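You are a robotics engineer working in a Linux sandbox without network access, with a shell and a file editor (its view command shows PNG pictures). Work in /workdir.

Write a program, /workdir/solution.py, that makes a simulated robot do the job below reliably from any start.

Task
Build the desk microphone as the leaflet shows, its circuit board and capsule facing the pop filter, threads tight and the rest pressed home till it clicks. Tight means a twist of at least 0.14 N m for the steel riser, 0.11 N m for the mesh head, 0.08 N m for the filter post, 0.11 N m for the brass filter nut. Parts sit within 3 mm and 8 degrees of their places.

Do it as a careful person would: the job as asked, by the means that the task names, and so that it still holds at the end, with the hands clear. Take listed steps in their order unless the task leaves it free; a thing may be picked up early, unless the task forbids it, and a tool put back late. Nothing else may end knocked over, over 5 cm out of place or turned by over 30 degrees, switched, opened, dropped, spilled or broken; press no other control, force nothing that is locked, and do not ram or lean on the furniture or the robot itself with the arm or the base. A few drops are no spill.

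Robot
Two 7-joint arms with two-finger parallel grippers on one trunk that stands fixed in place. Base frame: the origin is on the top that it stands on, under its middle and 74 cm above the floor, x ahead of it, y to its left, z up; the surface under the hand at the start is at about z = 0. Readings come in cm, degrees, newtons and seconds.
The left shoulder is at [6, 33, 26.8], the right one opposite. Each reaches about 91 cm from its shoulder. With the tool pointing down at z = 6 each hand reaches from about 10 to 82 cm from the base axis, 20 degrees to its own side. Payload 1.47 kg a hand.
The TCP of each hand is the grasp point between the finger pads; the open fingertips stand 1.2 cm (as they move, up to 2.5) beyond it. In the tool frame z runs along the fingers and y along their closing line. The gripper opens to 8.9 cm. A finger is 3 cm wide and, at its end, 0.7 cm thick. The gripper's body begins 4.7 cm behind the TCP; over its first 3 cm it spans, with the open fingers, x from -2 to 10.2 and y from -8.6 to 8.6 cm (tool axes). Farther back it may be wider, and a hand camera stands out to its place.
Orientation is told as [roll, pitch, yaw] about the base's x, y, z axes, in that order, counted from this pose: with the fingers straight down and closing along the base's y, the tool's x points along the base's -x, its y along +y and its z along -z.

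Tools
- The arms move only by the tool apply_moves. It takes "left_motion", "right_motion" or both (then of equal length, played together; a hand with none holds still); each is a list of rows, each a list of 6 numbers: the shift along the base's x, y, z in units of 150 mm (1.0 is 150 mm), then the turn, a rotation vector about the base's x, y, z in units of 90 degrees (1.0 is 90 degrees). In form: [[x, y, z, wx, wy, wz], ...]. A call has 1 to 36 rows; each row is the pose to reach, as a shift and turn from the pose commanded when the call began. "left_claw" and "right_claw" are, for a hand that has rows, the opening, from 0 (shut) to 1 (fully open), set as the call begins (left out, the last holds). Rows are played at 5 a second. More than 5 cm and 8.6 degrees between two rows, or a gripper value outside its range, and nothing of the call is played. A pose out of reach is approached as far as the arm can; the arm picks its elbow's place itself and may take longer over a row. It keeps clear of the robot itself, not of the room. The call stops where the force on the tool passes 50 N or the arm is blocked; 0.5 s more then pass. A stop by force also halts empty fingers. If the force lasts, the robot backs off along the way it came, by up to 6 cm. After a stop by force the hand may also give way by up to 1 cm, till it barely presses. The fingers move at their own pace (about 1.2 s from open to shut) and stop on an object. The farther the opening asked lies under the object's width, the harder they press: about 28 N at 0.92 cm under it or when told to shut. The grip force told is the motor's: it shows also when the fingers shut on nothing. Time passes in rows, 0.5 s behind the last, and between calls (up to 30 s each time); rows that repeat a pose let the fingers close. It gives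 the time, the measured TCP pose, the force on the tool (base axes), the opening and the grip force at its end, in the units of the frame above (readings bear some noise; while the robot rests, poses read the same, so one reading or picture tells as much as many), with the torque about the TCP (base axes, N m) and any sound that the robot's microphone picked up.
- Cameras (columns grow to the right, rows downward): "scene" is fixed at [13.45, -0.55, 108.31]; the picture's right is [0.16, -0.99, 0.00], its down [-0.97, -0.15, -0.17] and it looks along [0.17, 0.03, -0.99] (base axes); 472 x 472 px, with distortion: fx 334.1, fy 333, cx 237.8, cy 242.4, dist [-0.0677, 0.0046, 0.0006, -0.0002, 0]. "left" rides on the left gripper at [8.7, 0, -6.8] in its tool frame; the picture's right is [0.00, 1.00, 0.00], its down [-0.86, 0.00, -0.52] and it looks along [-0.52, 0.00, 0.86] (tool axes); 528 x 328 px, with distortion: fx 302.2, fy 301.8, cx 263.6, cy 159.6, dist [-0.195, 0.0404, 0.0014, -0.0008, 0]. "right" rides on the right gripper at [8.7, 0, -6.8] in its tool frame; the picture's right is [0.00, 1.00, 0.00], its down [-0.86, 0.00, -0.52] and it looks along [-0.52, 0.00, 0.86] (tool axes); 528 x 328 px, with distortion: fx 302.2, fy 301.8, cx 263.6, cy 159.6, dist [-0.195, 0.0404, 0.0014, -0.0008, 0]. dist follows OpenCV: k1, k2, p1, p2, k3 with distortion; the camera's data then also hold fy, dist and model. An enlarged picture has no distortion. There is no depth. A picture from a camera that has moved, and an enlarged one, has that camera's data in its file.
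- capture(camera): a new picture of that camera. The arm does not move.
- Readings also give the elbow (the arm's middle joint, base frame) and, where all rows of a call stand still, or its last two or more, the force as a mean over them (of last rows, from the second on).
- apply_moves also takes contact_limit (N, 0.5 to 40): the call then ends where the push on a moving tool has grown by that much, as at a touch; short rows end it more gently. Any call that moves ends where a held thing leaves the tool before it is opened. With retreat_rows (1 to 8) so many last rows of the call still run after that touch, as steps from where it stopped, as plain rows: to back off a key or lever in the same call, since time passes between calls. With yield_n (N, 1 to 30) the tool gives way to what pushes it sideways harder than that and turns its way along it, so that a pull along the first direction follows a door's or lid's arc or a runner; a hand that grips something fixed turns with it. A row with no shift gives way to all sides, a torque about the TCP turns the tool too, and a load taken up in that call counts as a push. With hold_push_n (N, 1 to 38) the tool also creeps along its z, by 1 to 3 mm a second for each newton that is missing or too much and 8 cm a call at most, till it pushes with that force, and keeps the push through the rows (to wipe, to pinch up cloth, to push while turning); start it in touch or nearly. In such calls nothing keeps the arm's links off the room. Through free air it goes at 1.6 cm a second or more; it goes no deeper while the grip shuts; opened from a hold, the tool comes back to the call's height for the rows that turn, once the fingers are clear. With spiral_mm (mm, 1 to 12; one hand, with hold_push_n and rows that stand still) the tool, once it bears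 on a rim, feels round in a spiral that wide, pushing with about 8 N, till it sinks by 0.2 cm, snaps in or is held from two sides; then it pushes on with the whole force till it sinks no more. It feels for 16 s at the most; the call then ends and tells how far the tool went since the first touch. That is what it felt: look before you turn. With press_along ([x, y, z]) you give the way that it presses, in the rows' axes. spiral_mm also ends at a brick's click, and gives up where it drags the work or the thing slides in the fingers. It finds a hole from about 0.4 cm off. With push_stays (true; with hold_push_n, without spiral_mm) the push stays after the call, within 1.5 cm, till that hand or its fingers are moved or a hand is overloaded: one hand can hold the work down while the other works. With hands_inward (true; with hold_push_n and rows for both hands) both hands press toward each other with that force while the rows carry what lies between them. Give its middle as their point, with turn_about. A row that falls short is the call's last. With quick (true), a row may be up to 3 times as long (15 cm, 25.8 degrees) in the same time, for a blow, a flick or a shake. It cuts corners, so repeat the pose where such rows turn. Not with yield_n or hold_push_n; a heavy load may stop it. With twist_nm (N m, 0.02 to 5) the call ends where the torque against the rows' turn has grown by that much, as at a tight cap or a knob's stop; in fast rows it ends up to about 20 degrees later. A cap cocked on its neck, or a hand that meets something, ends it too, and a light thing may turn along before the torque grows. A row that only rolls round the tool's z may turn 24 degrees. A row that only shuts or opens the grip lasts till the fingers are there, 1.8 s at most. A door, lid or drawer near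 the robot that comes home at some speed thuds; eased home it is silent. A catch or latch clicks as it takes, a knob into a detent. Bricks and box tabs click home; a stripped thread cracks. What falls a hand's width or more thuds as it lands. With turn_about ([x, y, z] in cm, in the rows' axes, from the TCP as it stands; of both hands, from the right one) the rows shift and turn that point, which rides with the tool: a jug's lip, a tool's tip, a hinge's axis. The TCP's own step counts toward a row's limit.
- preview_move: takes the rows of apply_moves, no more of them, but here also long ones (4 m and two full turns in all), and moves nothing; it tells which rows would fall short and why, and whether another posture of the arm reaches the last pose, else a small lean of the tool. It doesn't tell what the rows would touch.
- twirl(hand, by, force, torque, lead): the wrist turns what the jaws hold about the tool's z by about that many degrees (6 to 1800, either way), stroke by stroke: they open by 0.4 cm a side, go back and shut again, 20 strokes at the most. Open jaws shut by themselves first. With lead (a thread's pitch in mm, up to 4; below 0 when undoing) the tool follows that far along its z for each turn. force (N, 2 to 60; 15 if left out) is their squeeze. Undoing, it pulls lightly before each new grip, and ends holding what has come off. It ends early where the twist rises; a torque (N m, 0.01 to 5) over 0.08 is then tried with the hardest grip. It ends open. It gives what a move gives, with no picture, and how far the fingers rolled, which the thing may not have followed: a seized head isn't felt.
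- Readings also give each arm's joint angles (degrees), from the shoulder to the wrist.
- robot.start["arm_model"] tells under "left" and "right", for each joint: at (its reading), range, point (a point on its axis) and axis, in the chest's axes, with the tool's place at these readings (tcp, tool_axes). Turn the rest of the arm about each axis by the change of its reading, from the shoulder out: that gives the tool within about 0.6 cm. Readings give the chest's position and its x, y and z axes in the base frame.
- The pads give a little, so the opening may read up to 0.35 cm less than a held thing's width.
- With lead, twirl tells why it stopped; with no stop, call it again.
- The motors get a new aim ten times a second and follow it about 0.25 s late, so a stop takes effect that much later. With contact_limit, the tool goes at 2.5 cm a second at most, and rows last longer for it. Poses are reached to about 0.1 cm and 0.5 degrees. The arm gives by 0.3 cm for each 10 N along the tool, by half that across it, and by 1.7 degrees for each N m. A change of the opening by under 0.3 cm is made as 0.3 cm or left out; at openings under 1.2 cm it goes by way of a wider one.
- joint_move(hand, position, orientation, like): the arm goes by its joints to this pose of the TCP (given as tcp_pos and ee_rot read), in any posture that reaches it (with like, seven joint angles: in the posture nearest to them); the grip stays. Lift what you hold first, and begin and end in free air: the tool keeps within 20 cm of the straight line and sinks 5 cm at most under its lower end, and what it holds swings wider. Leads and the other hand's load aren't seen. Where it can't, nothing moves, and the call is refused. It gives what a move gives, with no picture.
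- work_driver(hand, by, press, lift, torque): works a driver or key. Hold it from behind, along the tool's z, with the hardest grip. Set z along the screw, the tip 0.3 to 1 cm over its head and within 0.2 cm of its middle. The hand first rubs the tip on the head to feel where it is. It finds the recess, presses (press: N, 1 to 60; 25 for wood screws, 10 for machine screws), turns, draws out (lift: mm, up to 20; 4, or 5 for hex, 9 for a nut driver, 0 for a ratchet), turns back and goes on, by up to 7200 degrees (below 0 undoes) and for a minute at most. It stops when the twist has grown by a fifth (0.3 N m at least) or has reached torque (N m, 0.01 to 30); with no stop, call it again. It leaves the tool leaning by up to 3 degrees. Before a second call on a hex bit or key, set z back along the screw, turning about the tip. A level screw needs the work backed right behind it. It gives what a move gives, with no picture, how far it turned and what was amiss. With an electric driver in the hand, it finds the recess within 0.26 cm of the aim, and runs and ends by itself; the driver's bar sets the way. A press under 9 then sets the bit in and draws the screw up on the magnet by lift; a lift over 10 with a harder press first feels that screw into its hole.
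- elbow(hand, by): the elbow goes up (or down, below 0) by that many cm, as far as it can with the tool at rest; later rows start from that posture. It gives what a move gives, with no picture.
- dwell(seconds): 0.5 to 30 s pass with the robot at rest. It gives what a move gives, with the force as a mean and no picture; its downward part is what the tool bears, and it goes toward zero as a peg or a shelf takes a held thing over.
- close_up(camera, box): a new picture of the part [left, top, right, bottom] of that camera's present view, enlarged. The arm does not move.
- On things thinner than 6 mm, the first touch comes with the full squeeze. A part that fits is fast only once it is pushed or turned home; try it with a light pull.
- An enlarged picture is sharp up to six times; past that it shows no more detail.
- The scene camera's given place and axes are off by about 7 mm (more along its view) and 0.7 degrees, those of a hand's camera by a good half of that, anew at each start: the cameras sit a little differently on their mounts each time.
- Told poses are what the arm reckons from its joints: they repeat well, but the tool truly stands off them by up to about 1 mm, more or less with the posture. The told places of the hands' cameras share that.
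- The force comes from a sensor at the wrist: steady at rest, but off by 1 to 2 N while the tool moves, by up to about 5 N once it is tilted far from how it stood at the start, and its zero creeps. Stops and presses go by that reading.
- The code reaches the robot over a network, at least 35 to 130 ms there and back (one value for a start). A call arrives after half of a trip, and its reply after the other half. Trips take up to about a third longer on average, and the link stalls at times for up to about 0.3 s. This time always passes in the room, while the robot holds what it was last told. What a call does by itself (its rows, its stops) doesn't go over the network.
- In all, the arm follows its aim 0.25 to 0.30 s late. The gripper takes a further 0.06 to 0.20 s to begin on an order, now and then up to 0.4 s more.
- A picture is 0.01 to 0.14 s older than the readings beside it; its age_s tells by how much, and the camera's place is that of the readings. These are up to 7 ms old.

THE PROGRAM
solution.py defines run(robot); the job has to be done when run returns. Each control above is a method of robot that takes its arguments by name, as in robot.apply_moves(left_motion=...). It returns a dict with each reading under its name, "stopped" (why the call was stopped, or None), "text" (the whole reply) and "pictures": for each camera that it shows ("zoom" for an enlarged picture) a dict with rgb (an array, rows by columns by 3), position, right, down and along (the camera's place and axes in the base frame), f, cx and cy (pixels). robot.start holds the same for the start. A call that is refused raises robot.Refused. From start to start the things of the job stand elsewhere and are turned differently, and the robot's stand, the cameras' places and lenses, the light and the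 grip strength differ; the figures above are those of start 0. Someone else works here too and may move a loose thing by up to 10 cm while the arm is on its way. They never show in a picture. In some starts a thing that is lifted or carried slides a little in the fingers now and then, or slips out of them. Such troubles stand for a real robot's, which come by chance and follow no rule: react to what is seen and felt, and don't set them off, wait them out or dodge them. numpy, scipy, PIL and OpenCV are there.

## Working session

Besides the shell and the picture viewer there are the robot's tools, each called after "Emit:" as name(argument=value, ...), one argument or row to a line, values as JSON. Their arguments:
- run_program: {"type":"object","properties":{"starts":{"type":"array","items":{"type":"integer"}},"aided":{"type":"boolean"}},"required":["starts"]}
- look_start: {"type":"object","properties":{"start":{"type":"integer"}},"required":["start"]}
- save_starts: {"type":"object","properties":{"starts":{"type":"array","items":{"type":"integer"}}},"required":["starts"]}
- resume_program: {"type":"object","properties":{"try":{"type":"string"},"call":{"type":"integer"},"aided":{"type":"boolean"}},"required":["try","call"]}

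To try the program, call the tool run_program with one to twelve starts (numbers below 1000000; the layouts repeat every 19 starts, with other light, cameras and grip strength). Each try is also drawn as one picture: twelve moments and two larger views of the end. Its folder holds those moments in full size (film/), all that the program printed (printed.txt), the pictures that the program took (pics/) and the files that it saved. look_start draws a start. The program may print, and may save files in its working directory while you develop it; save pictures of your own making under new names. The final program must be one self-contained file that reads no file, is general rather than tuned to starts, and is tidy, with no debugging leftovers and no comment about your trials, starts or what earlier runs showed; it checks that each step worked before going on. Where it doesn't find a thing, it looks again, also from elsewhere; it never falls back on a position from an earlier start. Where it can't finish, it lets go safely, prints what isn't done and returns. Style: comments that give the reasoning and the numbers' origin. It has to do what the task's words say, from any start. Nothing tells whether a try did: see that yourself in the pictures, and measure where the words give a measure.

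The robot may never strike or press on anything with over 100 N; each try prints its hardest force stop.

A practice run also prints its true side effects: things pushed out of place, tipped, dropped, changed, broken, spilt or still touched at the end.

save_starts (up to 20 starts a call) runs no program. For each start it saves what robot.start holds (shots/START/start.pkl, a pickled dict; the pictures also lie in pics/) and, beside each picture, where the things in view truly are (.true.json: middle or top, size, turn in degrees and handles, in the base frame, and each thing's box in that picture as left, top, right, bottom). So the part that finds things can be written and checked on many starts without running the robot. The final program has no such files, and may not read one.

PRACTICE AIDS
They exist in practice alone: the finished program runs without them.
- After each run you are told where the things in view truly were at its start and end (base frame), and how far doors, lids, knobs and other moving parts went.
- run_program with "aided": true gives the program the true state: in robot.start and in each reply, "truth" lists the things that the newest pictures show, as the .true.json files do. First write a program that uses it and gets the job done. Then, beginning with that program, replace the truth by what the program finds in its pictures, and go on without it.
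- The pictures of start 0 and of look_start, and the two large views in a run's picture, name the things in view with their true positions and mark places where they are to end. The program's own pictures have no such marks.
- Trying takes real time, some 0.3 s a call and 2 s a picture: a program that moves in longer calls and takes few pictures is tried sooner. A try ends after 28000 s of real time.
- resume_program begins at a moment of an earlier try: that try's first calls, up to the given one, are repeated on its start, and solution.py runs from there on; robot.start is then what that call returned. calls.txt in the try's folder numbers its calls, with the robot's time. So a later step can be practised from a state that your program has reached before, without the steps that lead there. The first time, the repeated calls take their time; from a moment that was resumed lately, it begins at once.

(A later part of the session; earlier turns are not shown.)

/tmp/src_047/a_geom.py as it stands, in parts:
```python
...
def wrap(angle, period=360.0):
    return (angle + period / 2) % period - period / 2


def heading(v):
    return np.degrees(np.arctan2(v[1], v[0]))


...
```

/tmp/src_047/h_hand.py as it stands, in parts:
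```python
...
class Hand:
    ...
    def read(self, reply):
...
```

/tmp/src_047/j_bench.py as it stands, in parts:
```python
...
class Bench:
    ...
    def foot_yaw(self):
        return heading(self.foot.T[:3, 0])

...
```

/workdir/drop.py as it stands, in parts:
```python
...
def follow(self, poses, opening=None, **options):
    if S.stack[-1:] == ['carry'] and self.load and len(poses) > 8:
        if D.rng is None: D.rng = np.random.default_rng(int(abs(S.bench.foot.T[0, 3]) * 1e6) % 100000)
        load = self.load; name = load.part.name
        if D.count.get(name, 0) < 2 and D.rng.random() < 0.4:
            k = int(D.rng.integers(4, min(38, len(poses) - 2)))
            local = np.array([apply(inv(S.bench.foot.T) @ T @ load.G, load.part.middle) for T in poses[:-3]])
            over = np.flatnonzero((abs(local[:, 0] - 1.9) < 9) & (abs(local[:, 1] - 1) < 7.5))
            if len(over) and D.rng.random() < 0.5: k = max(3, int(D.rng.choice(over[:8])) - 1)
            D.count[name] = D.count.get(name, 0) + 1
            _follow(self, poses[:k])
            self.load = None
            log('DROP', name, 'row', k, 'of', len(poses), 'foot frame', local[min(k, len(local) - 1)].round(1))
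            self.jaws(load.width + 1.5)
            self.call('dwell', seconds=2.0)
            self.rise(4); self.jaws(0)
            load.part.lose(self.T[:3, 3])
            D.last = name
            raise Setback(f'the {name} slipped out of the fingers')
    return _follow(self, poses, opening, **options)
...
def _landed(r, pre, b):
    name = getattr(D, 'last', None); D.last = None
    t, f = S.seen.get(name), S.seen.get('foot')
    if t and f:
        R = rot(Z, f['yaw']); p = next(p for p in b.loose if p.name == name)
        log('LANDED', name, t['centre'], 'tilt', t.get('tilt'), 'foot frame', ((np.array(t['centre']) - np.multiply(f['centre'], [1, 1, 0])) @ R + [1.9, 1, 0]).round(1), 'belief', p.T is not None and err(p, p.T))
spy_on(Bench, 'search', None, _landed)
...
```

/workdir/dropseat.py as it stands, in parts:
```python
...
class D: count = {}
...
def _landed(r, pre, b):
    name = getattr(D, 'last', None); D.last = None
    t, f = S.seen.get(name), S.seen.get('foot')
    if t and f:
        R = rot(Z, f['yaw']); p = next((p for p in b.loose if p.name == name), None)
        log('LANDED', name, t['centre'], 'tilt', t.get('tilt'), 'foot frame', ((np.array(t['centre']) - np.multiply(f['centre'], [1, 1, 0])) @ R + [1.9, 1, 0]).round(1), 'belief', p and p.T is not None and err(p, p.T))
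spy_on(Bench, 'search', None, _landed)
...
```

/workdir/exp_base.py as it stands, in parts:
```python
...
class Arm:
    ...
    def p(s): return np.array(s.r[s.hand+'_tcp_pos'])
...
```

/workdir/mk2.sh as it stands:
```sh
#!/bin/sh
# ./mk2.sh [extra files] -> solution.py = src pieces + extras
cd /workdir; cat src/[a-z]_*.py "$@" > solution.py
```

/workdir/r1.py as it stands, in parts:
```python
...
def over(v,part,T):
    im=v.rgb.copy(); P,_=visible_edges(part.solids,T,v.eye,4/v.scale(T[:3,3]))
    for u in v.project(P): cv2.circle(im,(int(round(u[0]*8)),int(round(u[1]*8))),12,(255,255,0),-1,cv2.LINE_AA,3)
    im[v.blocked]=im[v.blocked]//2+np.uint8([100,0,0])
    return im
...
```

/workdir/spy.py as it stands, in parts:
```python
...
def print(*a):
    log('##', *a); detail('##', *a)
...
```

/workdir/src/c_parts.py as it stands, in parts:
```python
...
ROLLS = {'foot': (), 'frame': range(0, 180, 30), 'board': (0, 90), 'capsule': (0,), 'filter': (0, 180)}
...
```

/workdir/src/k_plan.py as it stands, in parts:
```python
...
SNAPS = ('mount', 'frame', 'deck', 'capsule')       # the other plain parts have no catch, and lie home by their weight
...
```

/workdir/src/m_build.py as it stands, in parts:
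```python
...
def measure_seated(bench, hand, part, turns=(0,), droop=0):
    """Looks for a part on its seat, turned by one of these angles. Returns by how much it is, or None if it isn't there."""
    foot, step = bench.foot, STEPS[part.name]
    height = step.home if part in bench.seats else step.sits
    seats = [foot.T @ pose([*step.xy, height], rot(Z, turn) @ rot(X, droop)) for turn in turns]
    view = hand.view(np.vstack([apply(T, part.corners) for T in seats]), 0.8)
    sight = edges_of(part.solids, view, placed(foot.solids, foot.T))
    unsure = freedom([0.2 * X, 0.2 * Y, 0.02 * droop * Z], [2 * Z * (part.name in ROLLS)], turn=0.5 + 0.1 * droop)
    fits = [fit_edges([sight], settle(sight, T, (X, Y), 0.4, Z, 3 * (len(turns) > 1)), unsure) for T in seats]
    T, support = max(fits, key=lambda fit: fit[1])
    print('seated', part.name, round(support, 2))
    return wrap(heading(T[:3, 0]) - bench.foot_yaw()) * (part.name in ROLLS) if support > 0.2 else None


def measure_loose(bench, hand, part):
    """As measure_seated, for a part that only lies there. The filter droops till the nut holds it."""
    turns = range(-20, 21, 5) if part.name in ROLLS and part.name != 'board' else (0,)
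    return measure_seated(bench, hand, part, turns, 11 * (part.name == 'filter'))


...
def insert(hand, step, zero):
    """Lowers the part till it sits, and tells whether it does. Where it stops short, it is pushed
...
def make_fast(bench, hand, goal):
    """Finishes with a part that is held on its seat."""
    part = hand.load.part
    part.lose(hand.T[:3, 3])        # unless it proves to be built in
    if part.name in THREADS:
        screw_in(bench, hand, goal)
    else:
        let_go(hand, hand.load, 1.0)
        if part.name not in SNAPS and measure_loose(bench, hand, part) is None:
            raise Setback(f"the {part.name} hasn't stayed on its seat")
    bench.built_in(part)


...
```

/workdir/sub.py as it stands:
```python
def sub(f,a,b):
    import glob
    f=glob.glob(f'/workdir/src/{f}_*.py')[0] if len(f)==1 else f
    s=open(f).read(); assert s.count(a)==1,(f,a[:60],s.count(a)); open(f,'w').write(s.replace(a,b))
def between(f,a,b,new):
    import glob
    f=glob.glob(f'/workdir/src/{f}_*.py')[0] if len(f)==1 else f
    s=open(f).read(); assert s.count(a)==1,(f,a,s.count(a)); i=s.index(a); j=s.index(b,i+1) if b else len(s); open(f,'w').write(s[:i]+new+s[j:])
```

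```bash
cd /workdir && grep -E 'ON SEAT|LANDED|##|CRASH|STOP|TAKE|identify.*\] [a-z]' runs/048_start46/log.txt | sed -n '30,75p' | cut -c1-150;  grep -B6 -A6 -E "missed the|doesn't sit" runs/048_start43/log.txt | cut -c1-150
```

```text
[215 372s] LANDED mount [36.1, 12.8, 7.0] tilt 0 foot frame [0. 0. 7.] belief [ 0.1   0.03 -0.01] tilt 0.1/0
[239 405s] TAKE frame right next_grips at [44.2 29.   3. ] yaw -3 lean 24 w 3.90/5.06
[260 452s] TAKE frame left next_grips at [20.  -6.   5.2] yaw -223 lean 0 w 3.20/5.00
[283 494s] ## Setback: the frame slipped out of the fingers.
[291 503s] ## seated frame 0.58
[294 509s]    ON SEAT frame True [36.2, 12.8, 10.7]
[294 509s] LANDED frame [36.2, 12.8, 10.7] tilt 0 foot frame [-0.   0.1 10.7] belief [ 0.01  0.02 -0.03] tilt 0.2/0 yaw -0.7
[319 546s] TAKE board left next_grips at [50.4 44.7  2.7] yaw -31 lean 0 w 1.60/3.40
[341 582s] ## Setback: the board slipped out of the fingers.
[349 590s] ## seated board 0.06
[349 590s]    ON SEAT board False [35.7, 12.9, 15.2]
[355 596s]    identify [30. 18.] board 0.69 [ -4.44   3.96 -13.2 ] tilt 0.0/19 yaw -3.3
[355 596s] LANDED board [35.7, 12.9, 15.2] tilt 19 foot frame [ 0.  -0.4 15.2] belief [ -4.44   3.96 -13.2 ] tilt 0.0/19 yaw -3.3
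[355 596s] TAKE board right shifting_grips at [31.  17.   4.1] yaw -20 lean 20 w 0.68/1.48
[362 612s] ## Setback: the board has been moved.
[368 625s] ## seated board 0.07
[368 625s]    ON SEAT board False [35.7, 12.9, 15.2]
[378 639s]    identify [36. 11.] board 0.82 [ -3.7   3.7 -11.6] tilt 0.0/19 yaw 9.4
[378 639s] TAKE board right shifting_grips at [32.1 16.6  4.6] yaw -8 lean 20 w 1.58/2.38
[386 656s] ## Setback: the board isn't where it was.
[394 672s] ## seated board 0.05
[394 672s]    ON SEAT board False [35.7, 12.9, 15.2]
[413 705s]    identify [33. -0.] board 0.81 [ -2.67 -12.31 -14.61] tilt 98.5/19 yaw -20.9
[413 705s] TAKE head left next_grips at [35.6 -2.7  2.9] yaw -182 lean 24 w 4.06/4.86
[419 709s] ## Setback: the board has been moved.
[423 712s]    identify [36. 11.] board 0.88 [ -3.76   3.75 -11.6 ] tilt 0.0/19 yaw 10.4
[423 712s] TAKE board right shifting_grips at [32.  16.6  4.6] yaw -7 lean 20 w 1.58/2.38
[431 728s] ## Setback: the board isn't where it was.
[439 742s] ## seated board 0.09
[439 742s]    ON SEAT board False [35.7, 12.9, 15.2]
[458 776s]    identify [33. -0.] board 0.81 [ -2.63 -12.34 -14.61] tilt 98.5/19 yaw -20.2
[458 776s] TAKE head left next_grips at [35.6 -2.7  2.9] yaw -182 lean 24 w 4.06/4.86
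[464 780s] ## Setback: the board has been moved.
[548 939s]    identify [18.  8.] board 0.77 [-17.12  -4.11 -14.61] tilt 98.5/19 yaw -65.7
[549 939s] TAKE board left shifting_grips at [19.4  8.9  2.6] yaw -173 lean 0 w 2.60/4.40
[554 944s] ## Setback: the board has been moved.
[573 979s]    identify [33. -0.] board 0.87 [ -2.65 -12.36 -14.61] tilt 98.5/19 yaw -20.5
[573 979s] TAKE head left next_grips at [35.6 -2.7  2.9] yaw -182 lean 24 w 4.06/4.86
[579 983s] ## Setback: the board has been moved.
[631 1080s]    identify [36. 11.] board 0.72 [  6.18   3.83 -13.01] tilt 98.5/19 yaw 83.8
[631 1080s] TAKE board left shifting_grips at [41.9 16.7  4.1] yaw -113 lean 0 w 4.05/5.13
[638 1091s] ## Setback: the board isn't where it was.
[700 1202s]    identify [18.  8.] board 0.81 [-15.96  -4.   -13.2 ] tilt 0.0/19 yaw -19.2
[701 1202s] TAKE board left next_grips at [19.7  8.9  2.7] yaw -216 lean 0 w 1.60/3.40
[706 1206s] ## Setback: the board has been moved.
[741 1269s]    identify [36. 11.] board 0.76 [  6.26   3.76 -13.01] tilt 98.5/19 yaw 86.8
[370 643s]    inserted True in 4 calls; z -0.01 [-0.13  0.05  0.04] tilt 0.2/0
[374 647s] ## seated sleeve 0.74
[374 647s]    BUILT sleeve [ 0.05 -0.1  -0.09] tilt 0.4/0
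[374 647s] TAKE deck right next_grips at [ 29.4 -36.6   3.3] yaw -190 lean 0 w 3.28/5.08
[385 664s]    confirm deck True 7 1.46 [0.06 0.13 0.  ] tilt 0.0/0
[387 670s]    MOVES deck [29.1, -36.4, 1.4] -> [30.5, -30.9, 1.4] tilt 0 take
[390 675s] ## Setback: the jaws missed the deck.
[396 681s]    identify [ 31. -31.] deck 1.52 [ 0.14 -0.36 -0.  ] tilt 0.0/0
[396 681s] TAKE deck left next_grips at [ 30.6 -31.3   3.3] yaw -250 lean 0 w 3.28/5.08
[405 696s]    confirm deck True 7 1.49 [0.06 0.04 0.  ] tilt 0.0/0
[408 703s]    taken w 3.25 [ 0.07  0.04 -0.03] tilt 0.1/0
[412 712s]    foot 0.70 [ 0.06 -0.12  0.13] tilt 0.4/0 yaw 0.2
[413 713s] DROP deck over seat
--
[554 941s] ## Setback: the ring slipped out of the fingers.
[561 954s]    foot 0.73 [-0.01  0.03  0.14] tilt 0.6/0 yaw 0.1
[562 954s] ## seated ring 0.32
[565 960s]    ON SEAT ring True [33.7, 0.7, 15.5]
[565 960s] LANDED ring [33.7, 0.7, 15.5] tilt 17 foot frame [ 0.1 -0.  15.5] belief [-0.   -0.06 -0.71] tilt 0.6/17
[569 967s]    foot 0.71 [0.01 0.04 0.13] tilt 0.5/0 yaw 0.1
[570 967s] ## Setback: the ring doesn't sit in the fingers as it should.
[578 984s]    put down ['[-0.1  -0.1   0.02] tilt 0.6/0[35. 21.  0.]']
[578 984s] TAKE ring left next_grips at [35.  21.   2.5] yaw -208 lean 1 w 4.16/5.96
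[588 996s]    confirm ring True 5 1.43 [0.02 0.02 0.  ] tilt 0.0/0
[591 1003s]    taken w 4.15 [-0.01 -0.03 -0.06] tilt 0.3/0
[595 1012s]    foot 0.77 [ 0.13 -0.1   0.14] tilt 0.5/0 yaw 0.3
[596 1012s]    held 0.68 [ 0.05 -0.02 -0.05] tilt 0.6/1 -> [ 0.11 -0.01 -0.01] tilt 0.2/1
--
[867 1530s] ## seated nut 0.07
[867 1530s]    ON SEAT nut False [24.7, -41.6, 1.0]
[874 1543s]    identify [ 25. -42.] nut 0.76 [ 0.62 -0.07  0.04] tilt 90.0/90
[874 1543s] LANDED nut [24.7, -41.6, 1.0] tilt 90 foot frame [ 42.  -10.5   1. ] belief [ 0.62 -0.07  0.04] tilt 90.0/90
[874 1543s] TAKE nut right next_grips at [ 25.8 -41.    2.8] yaw -122 lean 10 w 2.08/3.88
[881 1552s]    confirm nut True 1 0.78 [ 0.46  0.43 -0.05] tilt 57.0/90
[886 1562s] ## Setback: the jaws missed the nut.
[892 1568s]    identify [ 25. -42.] nut 1.23 [ 0.12 -0.36  0.04] tilt 90.0/90
[892 1568s] TAKE nut right next_grips at [ 25.7 -42.5   2.8] yaw -216 lean 10 w 2.08/3.88
[897 1571s]    confirm foot True 1 0.85 [0.12 0.08 0.15] tilt 0.8/0 yaw 0.0
[900 1577s]    confirm nut True 1 1.24 [ 0.19  0.16 -0.04] tilt 90.0/90
[903 1584s]    taken w 1.91 [ 0.18  0.11 -0.07] tilt 90.0/90
[911 1603s]    put down ['no truthFalse']
```

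```bash
cd /workdir && cat > /tmp/e.py <<'E'
from sub import *
sub('m','''    turns = range(-20, 21, 5) if part.name in ROLLS and part.name != 'board' else (0,)
    return measure_seated(bench, hand, part, turns, 11 * (part.name == 'filter'))
''','''    return measure_seated(bench, hand, part, range(-20, 21, 5) if part.name in ROLLS else (0,), 11 * (part.name == 'filter'))
''')
sub('m','''        if part.name not in SNAPS and measure_loose(bench, hand, part) is None:
            raise Setback''','''        turn = 0 if part.name in SNAPS else measure_loose(bench, hand, part)
        if turn is None or (abs(turn) > 8 and part.name == 'board'):        # the filter is squared with the nut
            raise Setback''')
sub('m','''    print('seated', part.name, round(support, 2))''','''    print('seated', part.name, round(support, 2), round(wrap(heading(T[:3, 0]) - bench.foot_yaw()), 1))''')
sub('drop.py','''            k = int(D.rng.integers(4, min(38, len(poses) - 2)))''','''            k = int(D.rng.integers(4, min(34, len(poses) - 2)))''')
sub('drop.py','''            if len(over) and D.rng.random() < 0.5: k = max(3, int(D.rng.choice(over[:8])) - 1)
''','')
sub('drop.py','''p = next(p for p in b.loose if p.name == name)''','''p = next((p for p in b.loose if p.name == name), None)''')
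sub('drop.py',"""'belief', p.T is not None""","""'belief', p and p.T is not None""")
E
python3 -c "import sys; sys.path.insert(0,'.'); exec(open('/tmp/e.py').read())"; ./mk2.sh spy.py drop.py; python3 -c "import solution"
```

```text
(no output)
```

Emit:
run_program(
  starts=[50,51,52,53,54,55,56,57,58,59,60,66],
  aided=true,
)

```text
start 50: the program ran to its end; ended at 936 s after 541 calls; force stops 0; side effects: none; picture: runs/049_start50/film.png
truly, at the start (base frame, cm): cast microphone foot middle [33.4, -4.0, 1.4], turned -94.0 degrees; circuit board middle [47.3, -1.0, 2.0], turned 101.0 degrees; blue body sleeve middle [37.5, 15.1, 2.5], turned 9.0 degrees; red trim ring middle [38.5, -28.8, 0.3], turned -75.0 degrees; pop filter middle [56.8, -33.9, 3.9], turned 60.0 degrees; steel riser middle [26.4, -22.5, 1.1], turned 39.0 degrees; shock mount middle [55.0, -6.3, 1.3], turned -9.0 degrees; microphone frame middle [48.5, 8.2, 2.0], turned 72.0 degrees; copper capsule deck middle [20.9, -7.4, 1.4], turned 159.0 degrees; gold capsule middle [37.5, -19.9, 0.7], turned 51.0 degrees; mesh head middle [44.1, -9.0, 2.1], turned -92.0 degrees; filter post middle [49.2, -16.4, 7.2], turned -94.0 degrees; brass filter nut middle [40.0, -51.8, 0.7], turned -52.0 degrees; solder station heat knob middle [63.0, -54.1, 2.8], turned to 0.0 degrees (shut 0.0, open 270.0); solder station middle [70.2, -60.2, 6.8], turned -100.0 degrees; leaflet middle [67.1, 19.9, 13.3], turned -89.0 degrees
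truly, at the end (base frame, cm): cast microphone foot middle [33.4, -4.0, 1.4], turned -94.0 degrees; circuit board middle [47.0, 24.0, 2.0], turned 161.0 degrees; blue body sleeve middle [44.2, 12.2, 2.5], turned -91.0 degrees; red trim ring middle [49.4, -35.8, 0.3], turned -2.0 degrees; pop filter middle [56.8, -33.9, 3.9], turned 60.0 degrees; steel riser middle [32.5, -2.1, 4.1], turned 84.0 degrees; shock mount middle [32.5, -2.1, 6.9], turned -104.0 degrees; microphone frame middle [56.2, 18.5, 2.6], turned -143.0 degrees; copper capsule deck middle [35.0, 27.0, 1.4], turned 79.0 degrees; gold capsule middle [32.1, -38.9, 0.7], turned 80.0 degrees; mesh head middle [20.1, 15.1, 2.8], turned -23.0 degrees; filter post middle [53.2, -14.8, 7.2], turned 166.0 degrees; brass filter nut middle [40.0, -51.8, 0.7], turned -52.0 degrees
truly, parts that move: solder station heat knob turns from 0 (shut) to 270 (open) degrees: 0 at the start, 0 to 0 on the way, 0 at the end

start 51: the program ran to its end; ended at 1679 s after 1021 calls; force stops 0; side effects: none; picture: runs/049_start51/film.png
truly, at the start (base frame, cm): cast microphone foot middle [41.1, 6.7, 1.4], turned -17.0 degrees; circuit board middle [21.4, -1.5, 2.0], turned 165.0 degrees; blue body sleeve middle [23.6, 43.0, 2.5], turned 6.0 degrees; red trim ring middle [16.7, -21.7, 0.3], turned 23.0 degrees; pop filter middle [28.6, -27.4, 3.9], turned 30.0 degrees; steel riser middle [43.7, 24.4, 1.1], turned 159.0 degrees; shock mount middle [41.1, 35.1, 1.3], turned 51.0 degrees; microphone frame middle [30.6, 29.9, 2.0], turned 30.0 degrees; copper capsule deck middle [24.6, 16.8, 1.4], turned 67.0 degrees; gold capsule middle [29.9, -8.6, 0.7], turned 122.0 degrees; mesh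 head middle [49.1, -20.5, 2.1], turned -112.0 degrees; filter post middle [53.6, -9.7, 7.2], turned -110.0 degrees; brass filter nut middle [21.2, 4.1, 0.7], turned -83.0 degrees; leaflet middle [66.7, 25.8, 13.3], turned -90.0 degrees
truly, at the end (base frame, cm): cast microphone foot middle [41.0, 6.7, 1.4], turned -17.0 degrees; blue body sleeve middle [38.8, 6.4, 11.8], turned 35.0 degrees; red trim ring middle [38.8, 6.4, 14.9], turned -141.0 degrees; pop filter middle [46.5, 5.2, 17.0], turned -19.0 degrees; shock mount middle [38.8, 6.3, 6.9], turned 38.0 degrees; microphone frame middle [38.8, 6.3, 10.6], turned 163.0 degrees; gold capsule middle [20.1, -11.9, 1.9], turned -61.0 degrees; mesh head middle [38.8, 6.3, 17.9], turned -112.0 degrees; filter post middle [47.9, 9.4, 8.8], turned -39.0 degrees; brass filter nut middle [45.4, 8.8, 2.3], turned -44.0 degrees
truly, parts that move: solder station heat knob turns from 0 (shut) to 270 (open) degrees: 0 at the start, 0 to 0 on the way, 0 at the end

start 52: the program ran to its end; ended at 1792 s after 1173 calls; force stops 0; side effects: none; picture: runs/049_start52/film.png
truly, at the start (base frame, cm): cast microphone foot middle [41.9, -0.4, 1.4], turned 175.0 degrees; circuit board middle [42.0, 10.5, 2.0], turned 28.0 degrees; red trim ring middle [22.5, -34.4, 0.3], turned 178.0 degrees; pop filter middle [38.7, -20.0, 3.9], turned -164.0 degrees; shock mount middle [25.9, 41.7, 1.3], turned -147.0 degrees; microphone frame middle [45.1, 17.7, 2.0], turned -129.0 degrees; copper capsule deck middle [22.2, -12.5, 1.4], turned 18.0 degrees; gold capsule middle [49.1, -15.3, 0.7], turned -66.0 degrees; mesh head middle [27.0, -24.4, 2.1], turned -93.0 degrees; filter post middle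 [55.8, -2.0, 7.2], turned -113.0 degrees; brass filter nut middle [56.7, -27.7, 0.7], turned 164.0 degrees; leaflet middle [63.5, 25.3, 13.3], turned -88.0 degrees; solder station heat knob middle [63.0, -44.1, 2.8], turned to 0.0 degrees (shut 0.0, open 270.0)
truly, at the end (base frame, cm): cast microphone foot middle [41.9, -0.4, 1.4], turned 175.0 degrees; blue body sleeve middle [43.9, 0.4, 11.8], turned 98.0 degrees; red trim ring middle [44.0, 0.4, 14.9], turned 112.0 degrees; pop filter middle [31.9, -21.0, 3.9], turned -164.0 degrees; steel riser middle [43.9, 0.4, 4.1], turned 160.0 degrees; shock mount middle [43.9, 0.4, 6.9], turned -108.0 degrees; microphone frame middle [43.9, 0.4, 10.6], turned -6.0 degrees; mesh head middle [43.9, 0.4, 17.9], turned -14.0 degrees; filter post middle [46.8, -3.4, 8.8], turned 7.0 degrees; brass filter nut middle [56.7, -27.7, 0.7], turned 164.0 degrees
truly, parts that move: solder station heat knob turns from 0 (shut) to 270 (open) degrees: 0 at the start, 0 to 0 on the way, 0 at the end

start 53: the program ran to its end; ended at 1041 s after 704 calls; force stops 0; side effects: none; picture: runs/049_start53/film.png
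truly, at the start (base frame, cm): cast microphone foot middle [39.4, 1.2, 1.4], turned -156.0 degrees; circuit board middle [36.6, 35.2, 2.0], turned 179.0 degrees; blue body sleeve middle [38.4, 51.7, 2.5], turned 53.0 degrees; red trim ring middle [18.2, 10.4, 0.3], turned 125.0 degrees; pop filter middle [22.9, -29.6, 3.9], turned -12.0 degrees; steel riser middle [27.2, 19.5, 1.1], turned -7.0 degrees; shock mount middle [15.0, 22.1, 1.3], turned 118.0 degrees; microphone frame middle [40.9, 25.4, 2.0], turned 94.0 degrees; copper capsule deck middle [24.5, -16.5, 1.4], turned -60.0 degrees; gold capsule middle [46.6, -23.0, 0.7], turned -83.0 degrees; mesh head middle [14.8, -23.9, 2.1], turned 37.0 degrees; filter post middle [52.3, -12.8, 7.2], turned -57.0 degrees; brass filter nut middle [26.5, -9.5, 0.7], turned 81.0 degrees; leaflet middle [64.0, 17.4, 13.3], turned -93.0 degrees; solder station heat knob middle [63.0, -44.1, 2.8], turned to 0.0 degrees (shut 0.0, open 270.0)
truly, at the end (base frame, cm): cast microphone foot middle [39.4, 1.2, 1.4], turned -156.0 degrees; blue body sleeve middle [40.8, 2.9, 11.8], turned -104.0 degrees; red trim ring middle [18.2, 10.4, 0.3], turned 125.0 degrees; pop filter middle [22.9, -29.6, 3.9], turned -12.0 degrees; steel riser middle [40.8, 2.9, 4.1], turned 83.0 degrees; shock mount middle [40.8, 2.9, 6.9], turned -38.0 degrees; copper capsule deck middle [40.8, 2.9, 15.3], turned 164.0 degrees; gold capsule middle [50.6, -38.0, 1.3], turned 16.0 degrees; mesh head middle [14.8, -23.9, 2.1], turned 37.0 degrees; filter post middle [52.3, -12.8, 7.2], turned -57.0 degrees; brass filter nut middle [26.5, -9.5, 0.7], turned 81.0 degrees
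truly, parts that move: solder station heat knob turns from 0 (shut) to 270 (open) degrees: 0 at the start, 0 to 0 on the way, 0 at the end

start 54: the program ran to its end; ended at 2032 s after 1235 calls; force stops 0; side effects: none; picture: runs/049_start54/film.png
truly, at the start (base frame, cm): cast microphone foot middle [31.4, -3.7, 1.4], turned -138.0 degrees; circuit board middle [23.9, 18.7, 2.0], turned 77.0 degrees; blue body sleeve middle [35.2, 20.5, 2.5], turned 84.0 degrees; red trim ring middle [25.2, -28.6, 0.3], turned -110.0 degrees; pop filter middle [48.7, -16.8, 3.9], turned 104.0 degrees; steel riser middle [48.4, 2.2, 1.1], turned -149.0 degrees; shock mount middle [41.6, 28.8, 1.3], turned -58.0 degrees; microphone frame middle [21.8, 33.6, 2.0], turned -26.0 degrees; copper capsule deck middle [33.0, -26.8, 1.4], turned 74.0 degrees; gold capsule middle [43.8, -26.1, 0.7], turned 94.0 degrees; mesh head middle [64.3, -8.8, 2.1], turned 75.0 degrees; filter post middle [55.1, -6.8, 7.2], turned -83.0 degrees; brass filter nut middle [28.9, -20.1, 0.7], turned -36.0 degrees; solder station heat knob middle [63.0, -44.1, 2.8], turned to 0.0 degrees (shut 0.0, open 270.0); leaflet middle [67.9, 25.9, 13.3], turned -90.0 degrees
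truly, at the end (base frame, cm): cast microphone foot middle [31.4, -3.7, 1.4], turned -138.0 degrees; blue body sleeve middle [32.2, -1.7, 11.8], turned -56.0 degrees; red trim ring middle [32.2, -1.7, 14.9], turned 112.0 degrees; pop filter middle [27.3, -8.4, 17.7], turned -135.0 degrees; steel riser middle [32.2, -1.7, 4.1], turned -29.0 degrees; shock mount middle [32.2, -1.7, 6.9], turned 163.0 degrees; microphone frame middle [32.2, -1.7, 10.6], turned 41.0 degrees; copper capsule deck middle [32.2, -1.7, 15.3], turned -65.0 degrees; mesh head middle [32.2, -1.7, 17.9], turned -69.0 degrees; filter post middle [30.2, -11.1, 8.8], turned 166.0 degrees; brass filter nut middle [30.2, -11.1, 15.6], turned -65.0 degrees
truly, parts that move: solder station heat knob turns from 0 (shut) to 270 (open) degrees: 0 at the start, 0 to 0 on the way, 0 at the end

start 55: the program ran to its end; ended at 1189 s after 692 calls; force stops 0; side effects: dm sleeve on the floor; picture: runs/049_start55/film.png
truly, at the start (base frame, cm): cast microphone foot middle [24.4, 9.2, 1.4], turned 3.0 degrees; circuit board middle [17.0, 24.1, 2.0], turned 0.0 degrees; blue body sleeve middle [9.2, 7.4, 2.5], turned -33.0 degrees; red trim ring middle [38.3, 6.3, 0.3], turned -65.0 degrees; pop filter middle [48.2, -23.1, 3.9], turned 130.0 degrees; steel riser middle [41.8, -0.1, 1.1], turned 174.0 degrees; shock mount middle [49.5, 33.2, 1.3], turned 142.0 degrees; microphone frame middle [38.1, 18.9, 2.0], turned -28.0 degrees; copper capsule deck middle [23.1, -2.7, 1.4], turned -21.0 degrees; gold capsule middle [31.3, -4.5, 0.7], turned 44.0 degrees; mesh head middle [8.9, -8.0, 2.1], turned -77.0 degrees; filter post middle [48.1, -6.3, 7.2], turned -122.0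 degrees; brass filter nut middle [49.0, -40.5, 0.7], turned 136.0 degrees; leaflet middle [67.0, 16.5, 13.3], turned -93.0 degrees
truly, at the end (base frame, cm): cast microphone foot middle [24.4, 9.2, 1.4], turned 3.0 degrees; circuit board middle [22.5, 8.1, 11.8], turned 2.0 degrees; blue body sleeve middle [-17.1, 21.8, -71.9], turned 61.0 degrees; red trim ring middle [38.3, 6.3, 0.3], turned -65.0 degrees; pop filter middle [48.2, -23.1, 3.9], turned 130.0 degrees; steel riser middle [22.5, 8.1, 4.1], turned -131.0 degrees; shock mount middle [22.5, 8.1, 6.9], turned -165.0 degrees; microphone frame middle [22.5, 8.1, 10.6], turned -178.0 degrees; copper capsule deck middle [23.1, -2.7, 1.4], turned -21.0 degrees; gold capsule middle [31.3, -4.5, 0.7], turned 44.0 degrees; mesh head middle [8.9, -8.0, 2.1], turned -77.0 degrees; filter post middle [48.1, -6.3, 7.2], turned -122.0 degrees; brass filter nut middle [49.0, -40.5, 0.7], turned 136.0 degrees
truly, parts that move: solder station heat knob turns from 0 (shut) to 270 (open) degrees: 0 at the start, 0 to 0 on the way, 0 at the end

start 56: the program ran to its end; ended at 1998 s after 1120 calls; force stops 0; side effects: none; picture: runs/049_start56/film.png
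truly, at the start (base frame, cm): cast microphone foot middle [20.5, -1.2, 1.4], turned -5.0 degrees; circuit board middle [34.2, 28.0, 2.0], turned 169.0 degrees; blue body sleeve middle [34.7, 11.7, 2.5], turned 63.0 degrees; red trim ring middle [19.9, -32.9, 0.3], turned 170.0 degrees; steel riser middle [14.6, 15.1, 1.1], turned -159.0 degrees; shock mount middle [34.9, 36.6, 1.3], turned 161.0 degrees; microphone frame middle [34.4, -5.8, 2.0], turned -56.0 degrees; copper capsule deck middle [43.2, -13.6, 1.4], turned -110.0 degrees; gold capsule middle [36.5, 4.6, 0.7], turned -103.0 degrees; mesh head middle [10.1, -19.6, 2.1], turned -12.0 degrees; filter post middle [26.6, -24.3, 7.2], turned -86.0 degrees; brass filter nut middle [24.6, -14.5, 0.7], turned -4.0 degrees; leaflet middle [58.5, 14.9, 13.3], turned -90.0 degrees
truly, at the end (base frame, cm): cast microphone foot middle [20.5, -1.2, 1.4], turned -5.0 degrees; blue body sleeve middle [18.5, -2.0, 11.8], turned 56.0 degrees; red trim ring middle [18.5, -2.0, 14.9], turned 152.0 degrees; pop filter middle [4.6, -40.9, 3.9], turned -97.0 degrees; steel riser middle [18.5, -2.0, 4.1], turned -102.0 degrees; shock mount middle [18.5, -2.0, 6.9], turned 153.0 degrees; microphone frame middle [18.5, -2.0, 10.6], turned 175.0 degrees; mesh head middle [18.5, -2.0, 17.9], turned -25.0 degrees; filter post middle [26.8, 2.8, 8.8], turned 22.0 degrees; brass filter nut middle [24.6, -14.5, 0.7], turned -4.0 degrees
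truly, parts that move: solder station heat knob turns from 0 (shut) to 270 (open) degrees: 0 at the start, 0 to 0 on the way, 0 at the end

start 57: the program ran to its end; ended at 2644 s after 1565 calls; force stops 0; side effects: none; picture: runs/049_start57/film.png
truly, at the start (base frame, cm): cast microphone foot middle [40.1, 6.7, 1.4], turned 8.0 degrees; circuit board middle [22.9, 11.4, 2.0], turned -117.0 degrees; blue body sleeve middle [34.0, 32.1, 2.5], turned -63.0 degrees; pop filter middle [39.6, -26.0, 3.9], turned 148.0 degrees; steel riser middle [20.9, 6.2, 1.1], turned 6.0 degrees; shock mount middle [35.5, 41.6, 1.3], turned 99.0 degrees; copper capsule deck middle [27.2, -18.5, 1.4], turned -92.0 degrees; gold capsule middle [52.7, -20.6, 0.7], turned -24.0 degrees; mesh head middle [49.5, -9.1, 2.1], turned 176.0 degrees; filter post middle [57.5, -6.2, 7.2], turned -81.0 degrees; brass filter nut middle [35.0, -5.5, 0.7], turned -67.0 degrees; leaflet middle [65.6, 23.6, 13.3], turned -84.0 degrees
truly, at the end (base frame, cm): cast microphone foot middle [40.0, 6.7, 1.4], turned 7.0 degrees; blue body sleeve middle [38.2, 5.4, 11.8], turned 93.0 degrees; red trim ring middle [38.3, 5.5, 14.9], turned 166.0 degrees; pop filter middle [42.9, 8.2, 17.1], turned -32.0 degrees; steel riser middle [38.3, 5.4, 4.1], turned 5.0 degrees; shock mount middle [38.3, 5.4, 6.9], turned -37.0 degrees; microphone frame middle [38.3, 5.4, 10.6], turned 6.0 degrees; mesh head middle [38.3, 5.4, 17.9], turned -49.0 degrees; filter post middle [45.3, 12.0, 8.8], turned 36.0 degrees; brass filter nut middle [45.3, 12.0, 15.8], turned 40.0 degrees
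truly, parts that move: solder station heat knob turns from 0 (shut) to 270 (open) degrees: 0 at the start, 0 to 0 on the way, 0 at the end

start 58: the program ran to its end; ended at 1432 s after 907 calls; force stops 0; side effects: dm sleeve was dropped, not set down; dm frame was dropped, not set down; picture: runs/049_start58/film.png
truly, at the start (base frame, cm): cast microphone foot middle [42.6, 23.4, 1.4], turned 80.0 degrees; circuit board middle [40.4, 47.5, 2.0], turned 36.0 degrees; blue body sleeve middle [26.0, 57.3, 2.5], turned -3.0 degrees; red trim ring middle [53.2, 6.7, 0.3], turned -71.0 degrees; pop filter middle [43.4, 9.1, 3.9], turned 101.0 degrees; steel riser middle [48.3, 51.7, 1.1], turned 106.0 degrees; shock mount middle [30.0, 39.7, 1.3], turned -138.0 degrees; microphone frame middle [30.7, 4.3, 2.0], turned 83.0 degrees; copper capsule deck middle [27.4, 26.4, 1.4], turned 99.0 degrees; gold capsule middle [20.3, -5.8, 0.7], turned -163.0 degrees; mesh head middle [46.2, -14.7, 2.1], turned 142.0 degrees; filter post middle [36.9, -0.2, 7.2], turned -83.0 degrees; brass filter nut middle [23.2, -17.3, 0.7], turned 99.0 degrees; leaflet middle [67.8, 33.6, 13.3], turned -88.0 degrees; solder station heat knob middle [63.0, -34.1, 2.8], turned to 0.0 degrees (shut 0.0, open 270.0)
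truly, at the end (base frame, cm): cast microphone foot middle [42.6, 23.4, 1.4], turned 80.0 degrees; blue body sleeve middle [43.2, 21.4, 11.8], turned 143.0 degrees; red trim ring middle [53.2, 6.7, 0.3], turned -71.0 degrees; pop filter middle [43.4, 9.1, 3.9], turned 101.0 degrees; steel riser middle [43.2, 21.3, 4.1], turned 167.0 degrees; shock mount middle [43.2, 21.3, 6.9], turned -58.0 degrees; microphone frame middle [43.2, 21.3, 10.6], turned 80.0 degrees; copper capsule deck middle [43.2, 21.3, 15.3], turned -108.0 degrees; gold capsule middle [25.1, -1.4, 1.3], turned 24.0 degrees; mesh head middle [46.2, -14.7, 2.1], turned 142.0 degrees; filter post middle [37.0, -0.2, 7.2], turned -83.0 degrees; brass filter nut middle [23.2, -17.3, 0.7], turned 99.0 degrees
truly, parts that move: solder station heat knob turns from 0 (shut) to 270 (open) degrees: 0 at the start, 0 to 0 on the way, 0 at the end

start 59: the program ran to its end; ended at 1381 s after 843 calls; force stops 0; side effects: dm ring on the floor; picture: runs/049_start59/film.png
truly, at the start (base frame, cm): cast microphone foot middle [19.1, -13.2, 1.4], turned 15.0 degrees; circuit board middle [28.6, 7.8, 2.0], turned -62.0 degrees; blue body sleeve middle [33.0, 20.6, 2.5], turned 120.0 degrees; red trim ring middle [38.9, -48.4, 0.3], turned -51.0 degrees; pop filter middle [39.3, -0.6, 3.9], turned -100.0 degrees; steel riser middle [20.8, 4.4, 1.1], turned -44.0 degrees; shock mount middle [31.3, 31.0, 1.3], turned 39.0 degrees; microphone frame middle [43.5, -11.9, 2.0], turned -126.0 degrees; copper capsule deck middle [52.6, -7.0, 1.4], turned -47.0 degrees; gold capsule middle [22.7, -31.8, 0.7], turned 10.0 degrees; mesh head middle [34.4, -23.3, 2.1], turned -49.0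 degrees; filter post middle [45.3, -20.3, 7.2], turned -53.0 degrees; brass filter nut middle [33.0, -13.7, 0.7], turned -132.0 degrees; solder station heat knob middle [58.0, -54.1, 2.8], turned to 0.0 degrees (shut 0.0, open 270.0); leaflet middle [60.5, 20.1, 13.3], turned -86.0 degrees; solder station middle [65.2, -60.2, 6.8], turned -100.0 degrees
truly, at the end (base frame, cm): cast microphone foot middle [19.1, -13.2, 1.4], turned 15.0 degrees; blue body sleeve middle [17.6, -14.6, 11.8], turned 140.0 degrees; pop filter middle [39.3, -0.6, 3.9], turned -100.0 degrees; shock mount middle [17.6, -14.7, 6.9], turned 53.0 degrees; copper capsule deck middle [17.6, -14.7, 15.3], turned -32.0 degrees; gold capsule middle [17.6, -14.7, 17.8], turned -165.0 degrees; mesh head middle [35.0, -30.1, 2.8], turned -156.0 degrees; filter post middle [45.3, -20.3, 7.2], turned -53.0 degrees; brass filter nut middle [33.2, -13.7, 0.7], turned -134.0 degrees
truly, parts that move: solder station heat knob turns from 0 (shut) to 270 (open) degrees: 0 at the start, 0 to 0 on the way, 0 at the end

start 60: the program ran to its end; ended at 1964 s after 1173 calls; force stops 0; side effects: none; picture: runs/049_start60/film.png
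truly, at the start (base frame, cm): cast microphone foot middle [36.4, 3.0, 1.4], turned 11.0 degrees; circuit board middle [46.6, 22.0, 2.0], turned 3.0 degrees; blue body sleeve middle [40.7, 40.5, 2.5], turned 154.0 degrees; red trim ring middle [8.7, -5.5, 0.3], turned 137.0 degrees; pop filter middle [38.7, -19.4, 3.9], turned 115.0 degrees; steel riser middle [18.8, 11.3, 1.1], turned 11.0 degrees; shock mount middle [34.9, 29.5, 1.3], turned -44.0 degrees; microphone frame middle [20.8, -2.8, 2.0], turned 64.0 degrees; copper capsule deck middle [53.5, -4.2, 1.4], turned 50.0 degrees; gold capsule middle [39.6, -27.6, 0.7], turned 169.0 degrees; mesh head middle [61.8, -4.2, 2.1], turned 28.0 degrees; filter post middle [45.3, -9.3, 7.2], turned -94.0 degrees; brass filter nut middle [29.3, -10.9, 0.7], turned -114.0 degrees; leaflet middle [63.3, 29.1, 13.3], turned -96.0 degrees; solder station heat knob middle [63.0, -44.1, 2.8], turned to 0.0 degrees (shut 0.0, open 270.0)
truly, at the end (base frame, cm): cast microphone foot middle [36.4, 3.0, 1.4], turned 11.0 degrees; blue body sleeve middle [34.8, 1.7, 11.8], turned 164.0 degrees; red trim ring middle [34.7, 1.7, 14.9], turned -164.0 degrees; pop filter middle [42.1, 4.9, 17.7], turned 11.0 degrees; shock mount middle [34.7, 1.7, 6.9], turned -35.0 degrees; microphone frame middle [34.7, 1.7, 10.6], turned 10.0 degrees; copper capsule deck middle [34.7, 1.7, 15.3], turned 55.0 degrees; mesh head middle [34.7, 1.7, 17.9], turned 120.0 degrees; filter post middle [41.3, 8.7, 8.8], turned 146.0 degrees; brass filter nut middle [41.3, 8.7, 15.6], turned -144.0 degrees
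truly, parts that move: solder station heat knob turns from 0 (shut) to 270 (open) degrees: 0 at the start, 0 to 0 on the way, 0 at the end

start 66: the program ran to its end; ended at 2181 s after 1289 calls; force stops 0; side effects: none; picture: runs/049_start66/film.png
truly, at the start (base frame, cm): cast microphone foot middle [17.3, -13.1, 1.4], turned -12.0 degrees; circuit board middle [32.5, 8.3, 2.0], turned -14.0 degrees; blue body sleeve middle [44.7, 40.3, 2.5], turned 61.0 degrees; red trim ring middle [21.7, -26.6, 0.3], turned -137.0 degrees; pop filter middle [24.4, -34.9, 3.9], turned -74.0 degrees; steel riser middle [45.6, -14.3, 1.1], turned 86.0 degrees; shock mount middle [18.6, 14.7, 1.3], turned 78.0 degrees; microphone frame middle [11.5, 0.6, 2.0], turned -86.0 degrees; copper capsule deck middle [11.4, -25.3, 1.4], turned 85.0 degrees; gold capsule middle [44.5, -32.2, 0.7], turned -129.0 degrees; filter post middle [41.9, -24.8, 7.2], turned -74.0 degrees; brass filter nut middle [30.5, -18.2, 0.7], turned -62.0 degrees; leaflet middle [63.2, 10.6, 13.3], turned -90.0 degrees; solder station heat knob middle [58.0, -54.1, 2.8], turned to 0.0 degrees (shut 0.0, open 270.0); solder station middle [65.2, -60.2, 6.8], turned -100.0 degrees
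truly, at the end (base frame, cm): cast microphone foot middle [17.3, -13.1, 1.4], turned -12.0 degrees; blue body sleeve middle [15.3, -13.7, 11.8], turned 171.0 degrees; pop filter middle [20.5, -12.6, 17.0], turned -50.0 degrees; shock mount middle [15.2, -13.7, 6.9], turned 66.0 degrees; mesh head middle [15.2, -13.7, 17.9], turned -101.0 degrees; filter post middle [24.0, -9.8, 8.8], turned 53.0 degrees; brass filter nut middle [24.0, -9.8, 15.8], turned 166.0 degrees
truly, parts that move: solder station heat knob turns from 0 (shut) to 270 (open) degrees: 0 at the start, 0 to 0 on the way, 0 at the end
```

```bash
cd /workdir; for s in 50 51 52 53 54 55 56 57 58 59 60 66; do echo "== $s drops $(grep -c DROP runs/049_start$s/log.txt) $(grep -E 'Not done|CRASH' runs/049_start$s/log.txt | cut -c1-100 | tr '\n' ' ') $(grep END runs/049_start$s/log.txt | cut -d' ' -f3-)"; done; for s in 57 66; do echo == $s; grep -E 'ON SEAT|LANDED|##|CRASH|STOP|TAKE|filter_err|inserted|BUILT' runs/049_start$s/log.txt | tail -17 | cut -c1-150; done
```

```text
== 50 drops 3 [538 928s] ## Not done: there is no way to take the frame.  END real 1119 s cpu 110 s 163 views
== 51 drops 11 [1020 1673s] ## Not done: there is no way to take the nut.  END real 1929 s cpu 110 s 215 views
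== 52 drops 8 [1170 1785s] ## Not done: there is no way to take the post.  END real 2198 s cpu 185 s 283 views
== 53 drops 4 [703 1036s] ## Not done: the capsule can't be found.  END real 1307 s cpu 141 s 244 views
== 54 drops 9  END real 2322 s cpu 104 s 209 views
== 55 drops 8 [691 1183s] ## Not done: the sleeve can't be found.  END real 1342 s cpu 110 s 192 views
== 56 drops 9 [1119 1994s] ## Not done: the filter can't be found.  END real 2283 s cpu 190 s 289 views
== 57 drops 15 [1564 2641s] ## Not done: the nut can't be found.  END real 2867 s cpu 170 s 450 views
== 58 drops 8 [904 1423s] ## Not done: the capsule could not be built in.  END real 1650 s cpu 147 s 276 views
== 59 drops 7 [842 1377s] ## Not done: the ring can't be found.  END real 1532 s cpu 116 s 233 views
== 60 drops 9 [1170 1956s] ## Not done: the filter can't be made out under its nut.  END real 2240 s cpu 113 s 206 views
== 66 drops 10 [1288 2176s] ## Not done: there is no way to take the nut.  END real 2425 s cpu 153 s 345 views
== 57
[1092 1859s] TAKE nut left shifting_grips at [38.2 -3.3  2.6] yaw 75 lean 0 w 2.08/3.26
[1112 1895s] ## Setback: the nut slipped out of the fingers.
[1119 1909s] LANDED nut [38.7, -15.4, 0.7] tilt 180 foot frame [ -2.2 -20.7   0.7] belief [-0.    0.05 -0.  ] tilt 0.0/180
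[1119 1909s] TAKE nut right next_grips at [ 38.7 -15.3   3. ] yaw -150 lean 0 w 2.00/3.80
[1140 1943s]    inserted True in 4 calls; z -0.46 [ 0.17  0.02 -0.04] tilt 0.7/179
[1171 1992s] ## Setback: the nut has fallen off its thread.
[1180 2008s] ## seated nut 0.12 -0.0
[1180 2008s]    ON SEAT nut False [45.3, 12.0, 15.8]
[1192 2025s] TAKE nut left next_grips at [45.2 20.7  2.8] yaw -70 lean 10 w 2.08/3.88
[1200 2035s] ## Setback: the nut has been moved.
[1259 2127s] TAKE nut right next_grips at [32.2  7.7  4.5] yaw -5 lean 12 w 2.08/2.88
[1268 2140s] ## Setback: the nut isn't where it was.
[1350 2292s] TAKE nut right next_grips at [32.2  7.8  4.5] yaw -4 lean 12 w 2.08/2.88
[1359 2305s] ## Setback: the nut isn't where it was.
[1441 2448s] TAKE nut left next_grips at [32.2  7.8  4.5] yaw -4 lean 12 w 2.08/2.88
[1449 2461s] ## Setback: the nut isn't where it was.
[1564 2641s] ## Not done: the nut can't be found.
== 66
[1024 1778s]    ON SEAT filter True [22.4, -14.0, 17.1]
[1040 1804s]    inserted True in 6 calls; z -0.00 [ 0.22  0.11 -0.53] tilt 0.5/10 yaw 0.3
[1044 1808s] ## seated filter 0.66 0.0
[1044 1808s]    BUILT filter [0.28 0.6  0.4 ] tilt 0.3/10 yaw 0.4
[1044 1808s] LANDED filter [23.1, -14.2, 17.1] tilt 10 foot frame [ 7.8  1.1 17.1] belief None
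[1044 1808s] TAKE nut left next_grips at [ 30.6 -18.4   3. ] yaw -230 lean 0 w 2.00/3.80
[1064 1839s] ## Setback: the nut slipped out of the fingers.
[1072 1846s] ## seated nut 0.07 -0.0
[1072 1846s]    ON SEAT nut False [26.1, -18.5, 0.7]
[1079 1860s] LANDED nut [26.1, -18.5, 0.7] tilt 180 foot frame [11.6 -2.5  0.7] belief [0.04 0.27 0.  ] tilt 0.0/180
[1079 1860s] TAKE nut right shifting_grips at [ 27.5 -18.2   3. ] yaw -180 lean 35 w 2.08/3.04
[1099 1901s] TAKE nut left next_grips at [38. -3.  3.] yaw -230 lean 0 w 2.00/3.80
[1126 1952s]    inserted True in 4 calls; z 0.01 [0.25 0.09 0.09] tilt 0.8/155
[1152 1992s] ## Setback: the nut has fallen off its thread.
[1160 2002s] ## seated nut 0.12 0.0
[1160 2002s]    ON SEAT nut False [24.0, -9.8, 15.8]
[1288 2176s] ## Not done: there is no way to take the nut.
```

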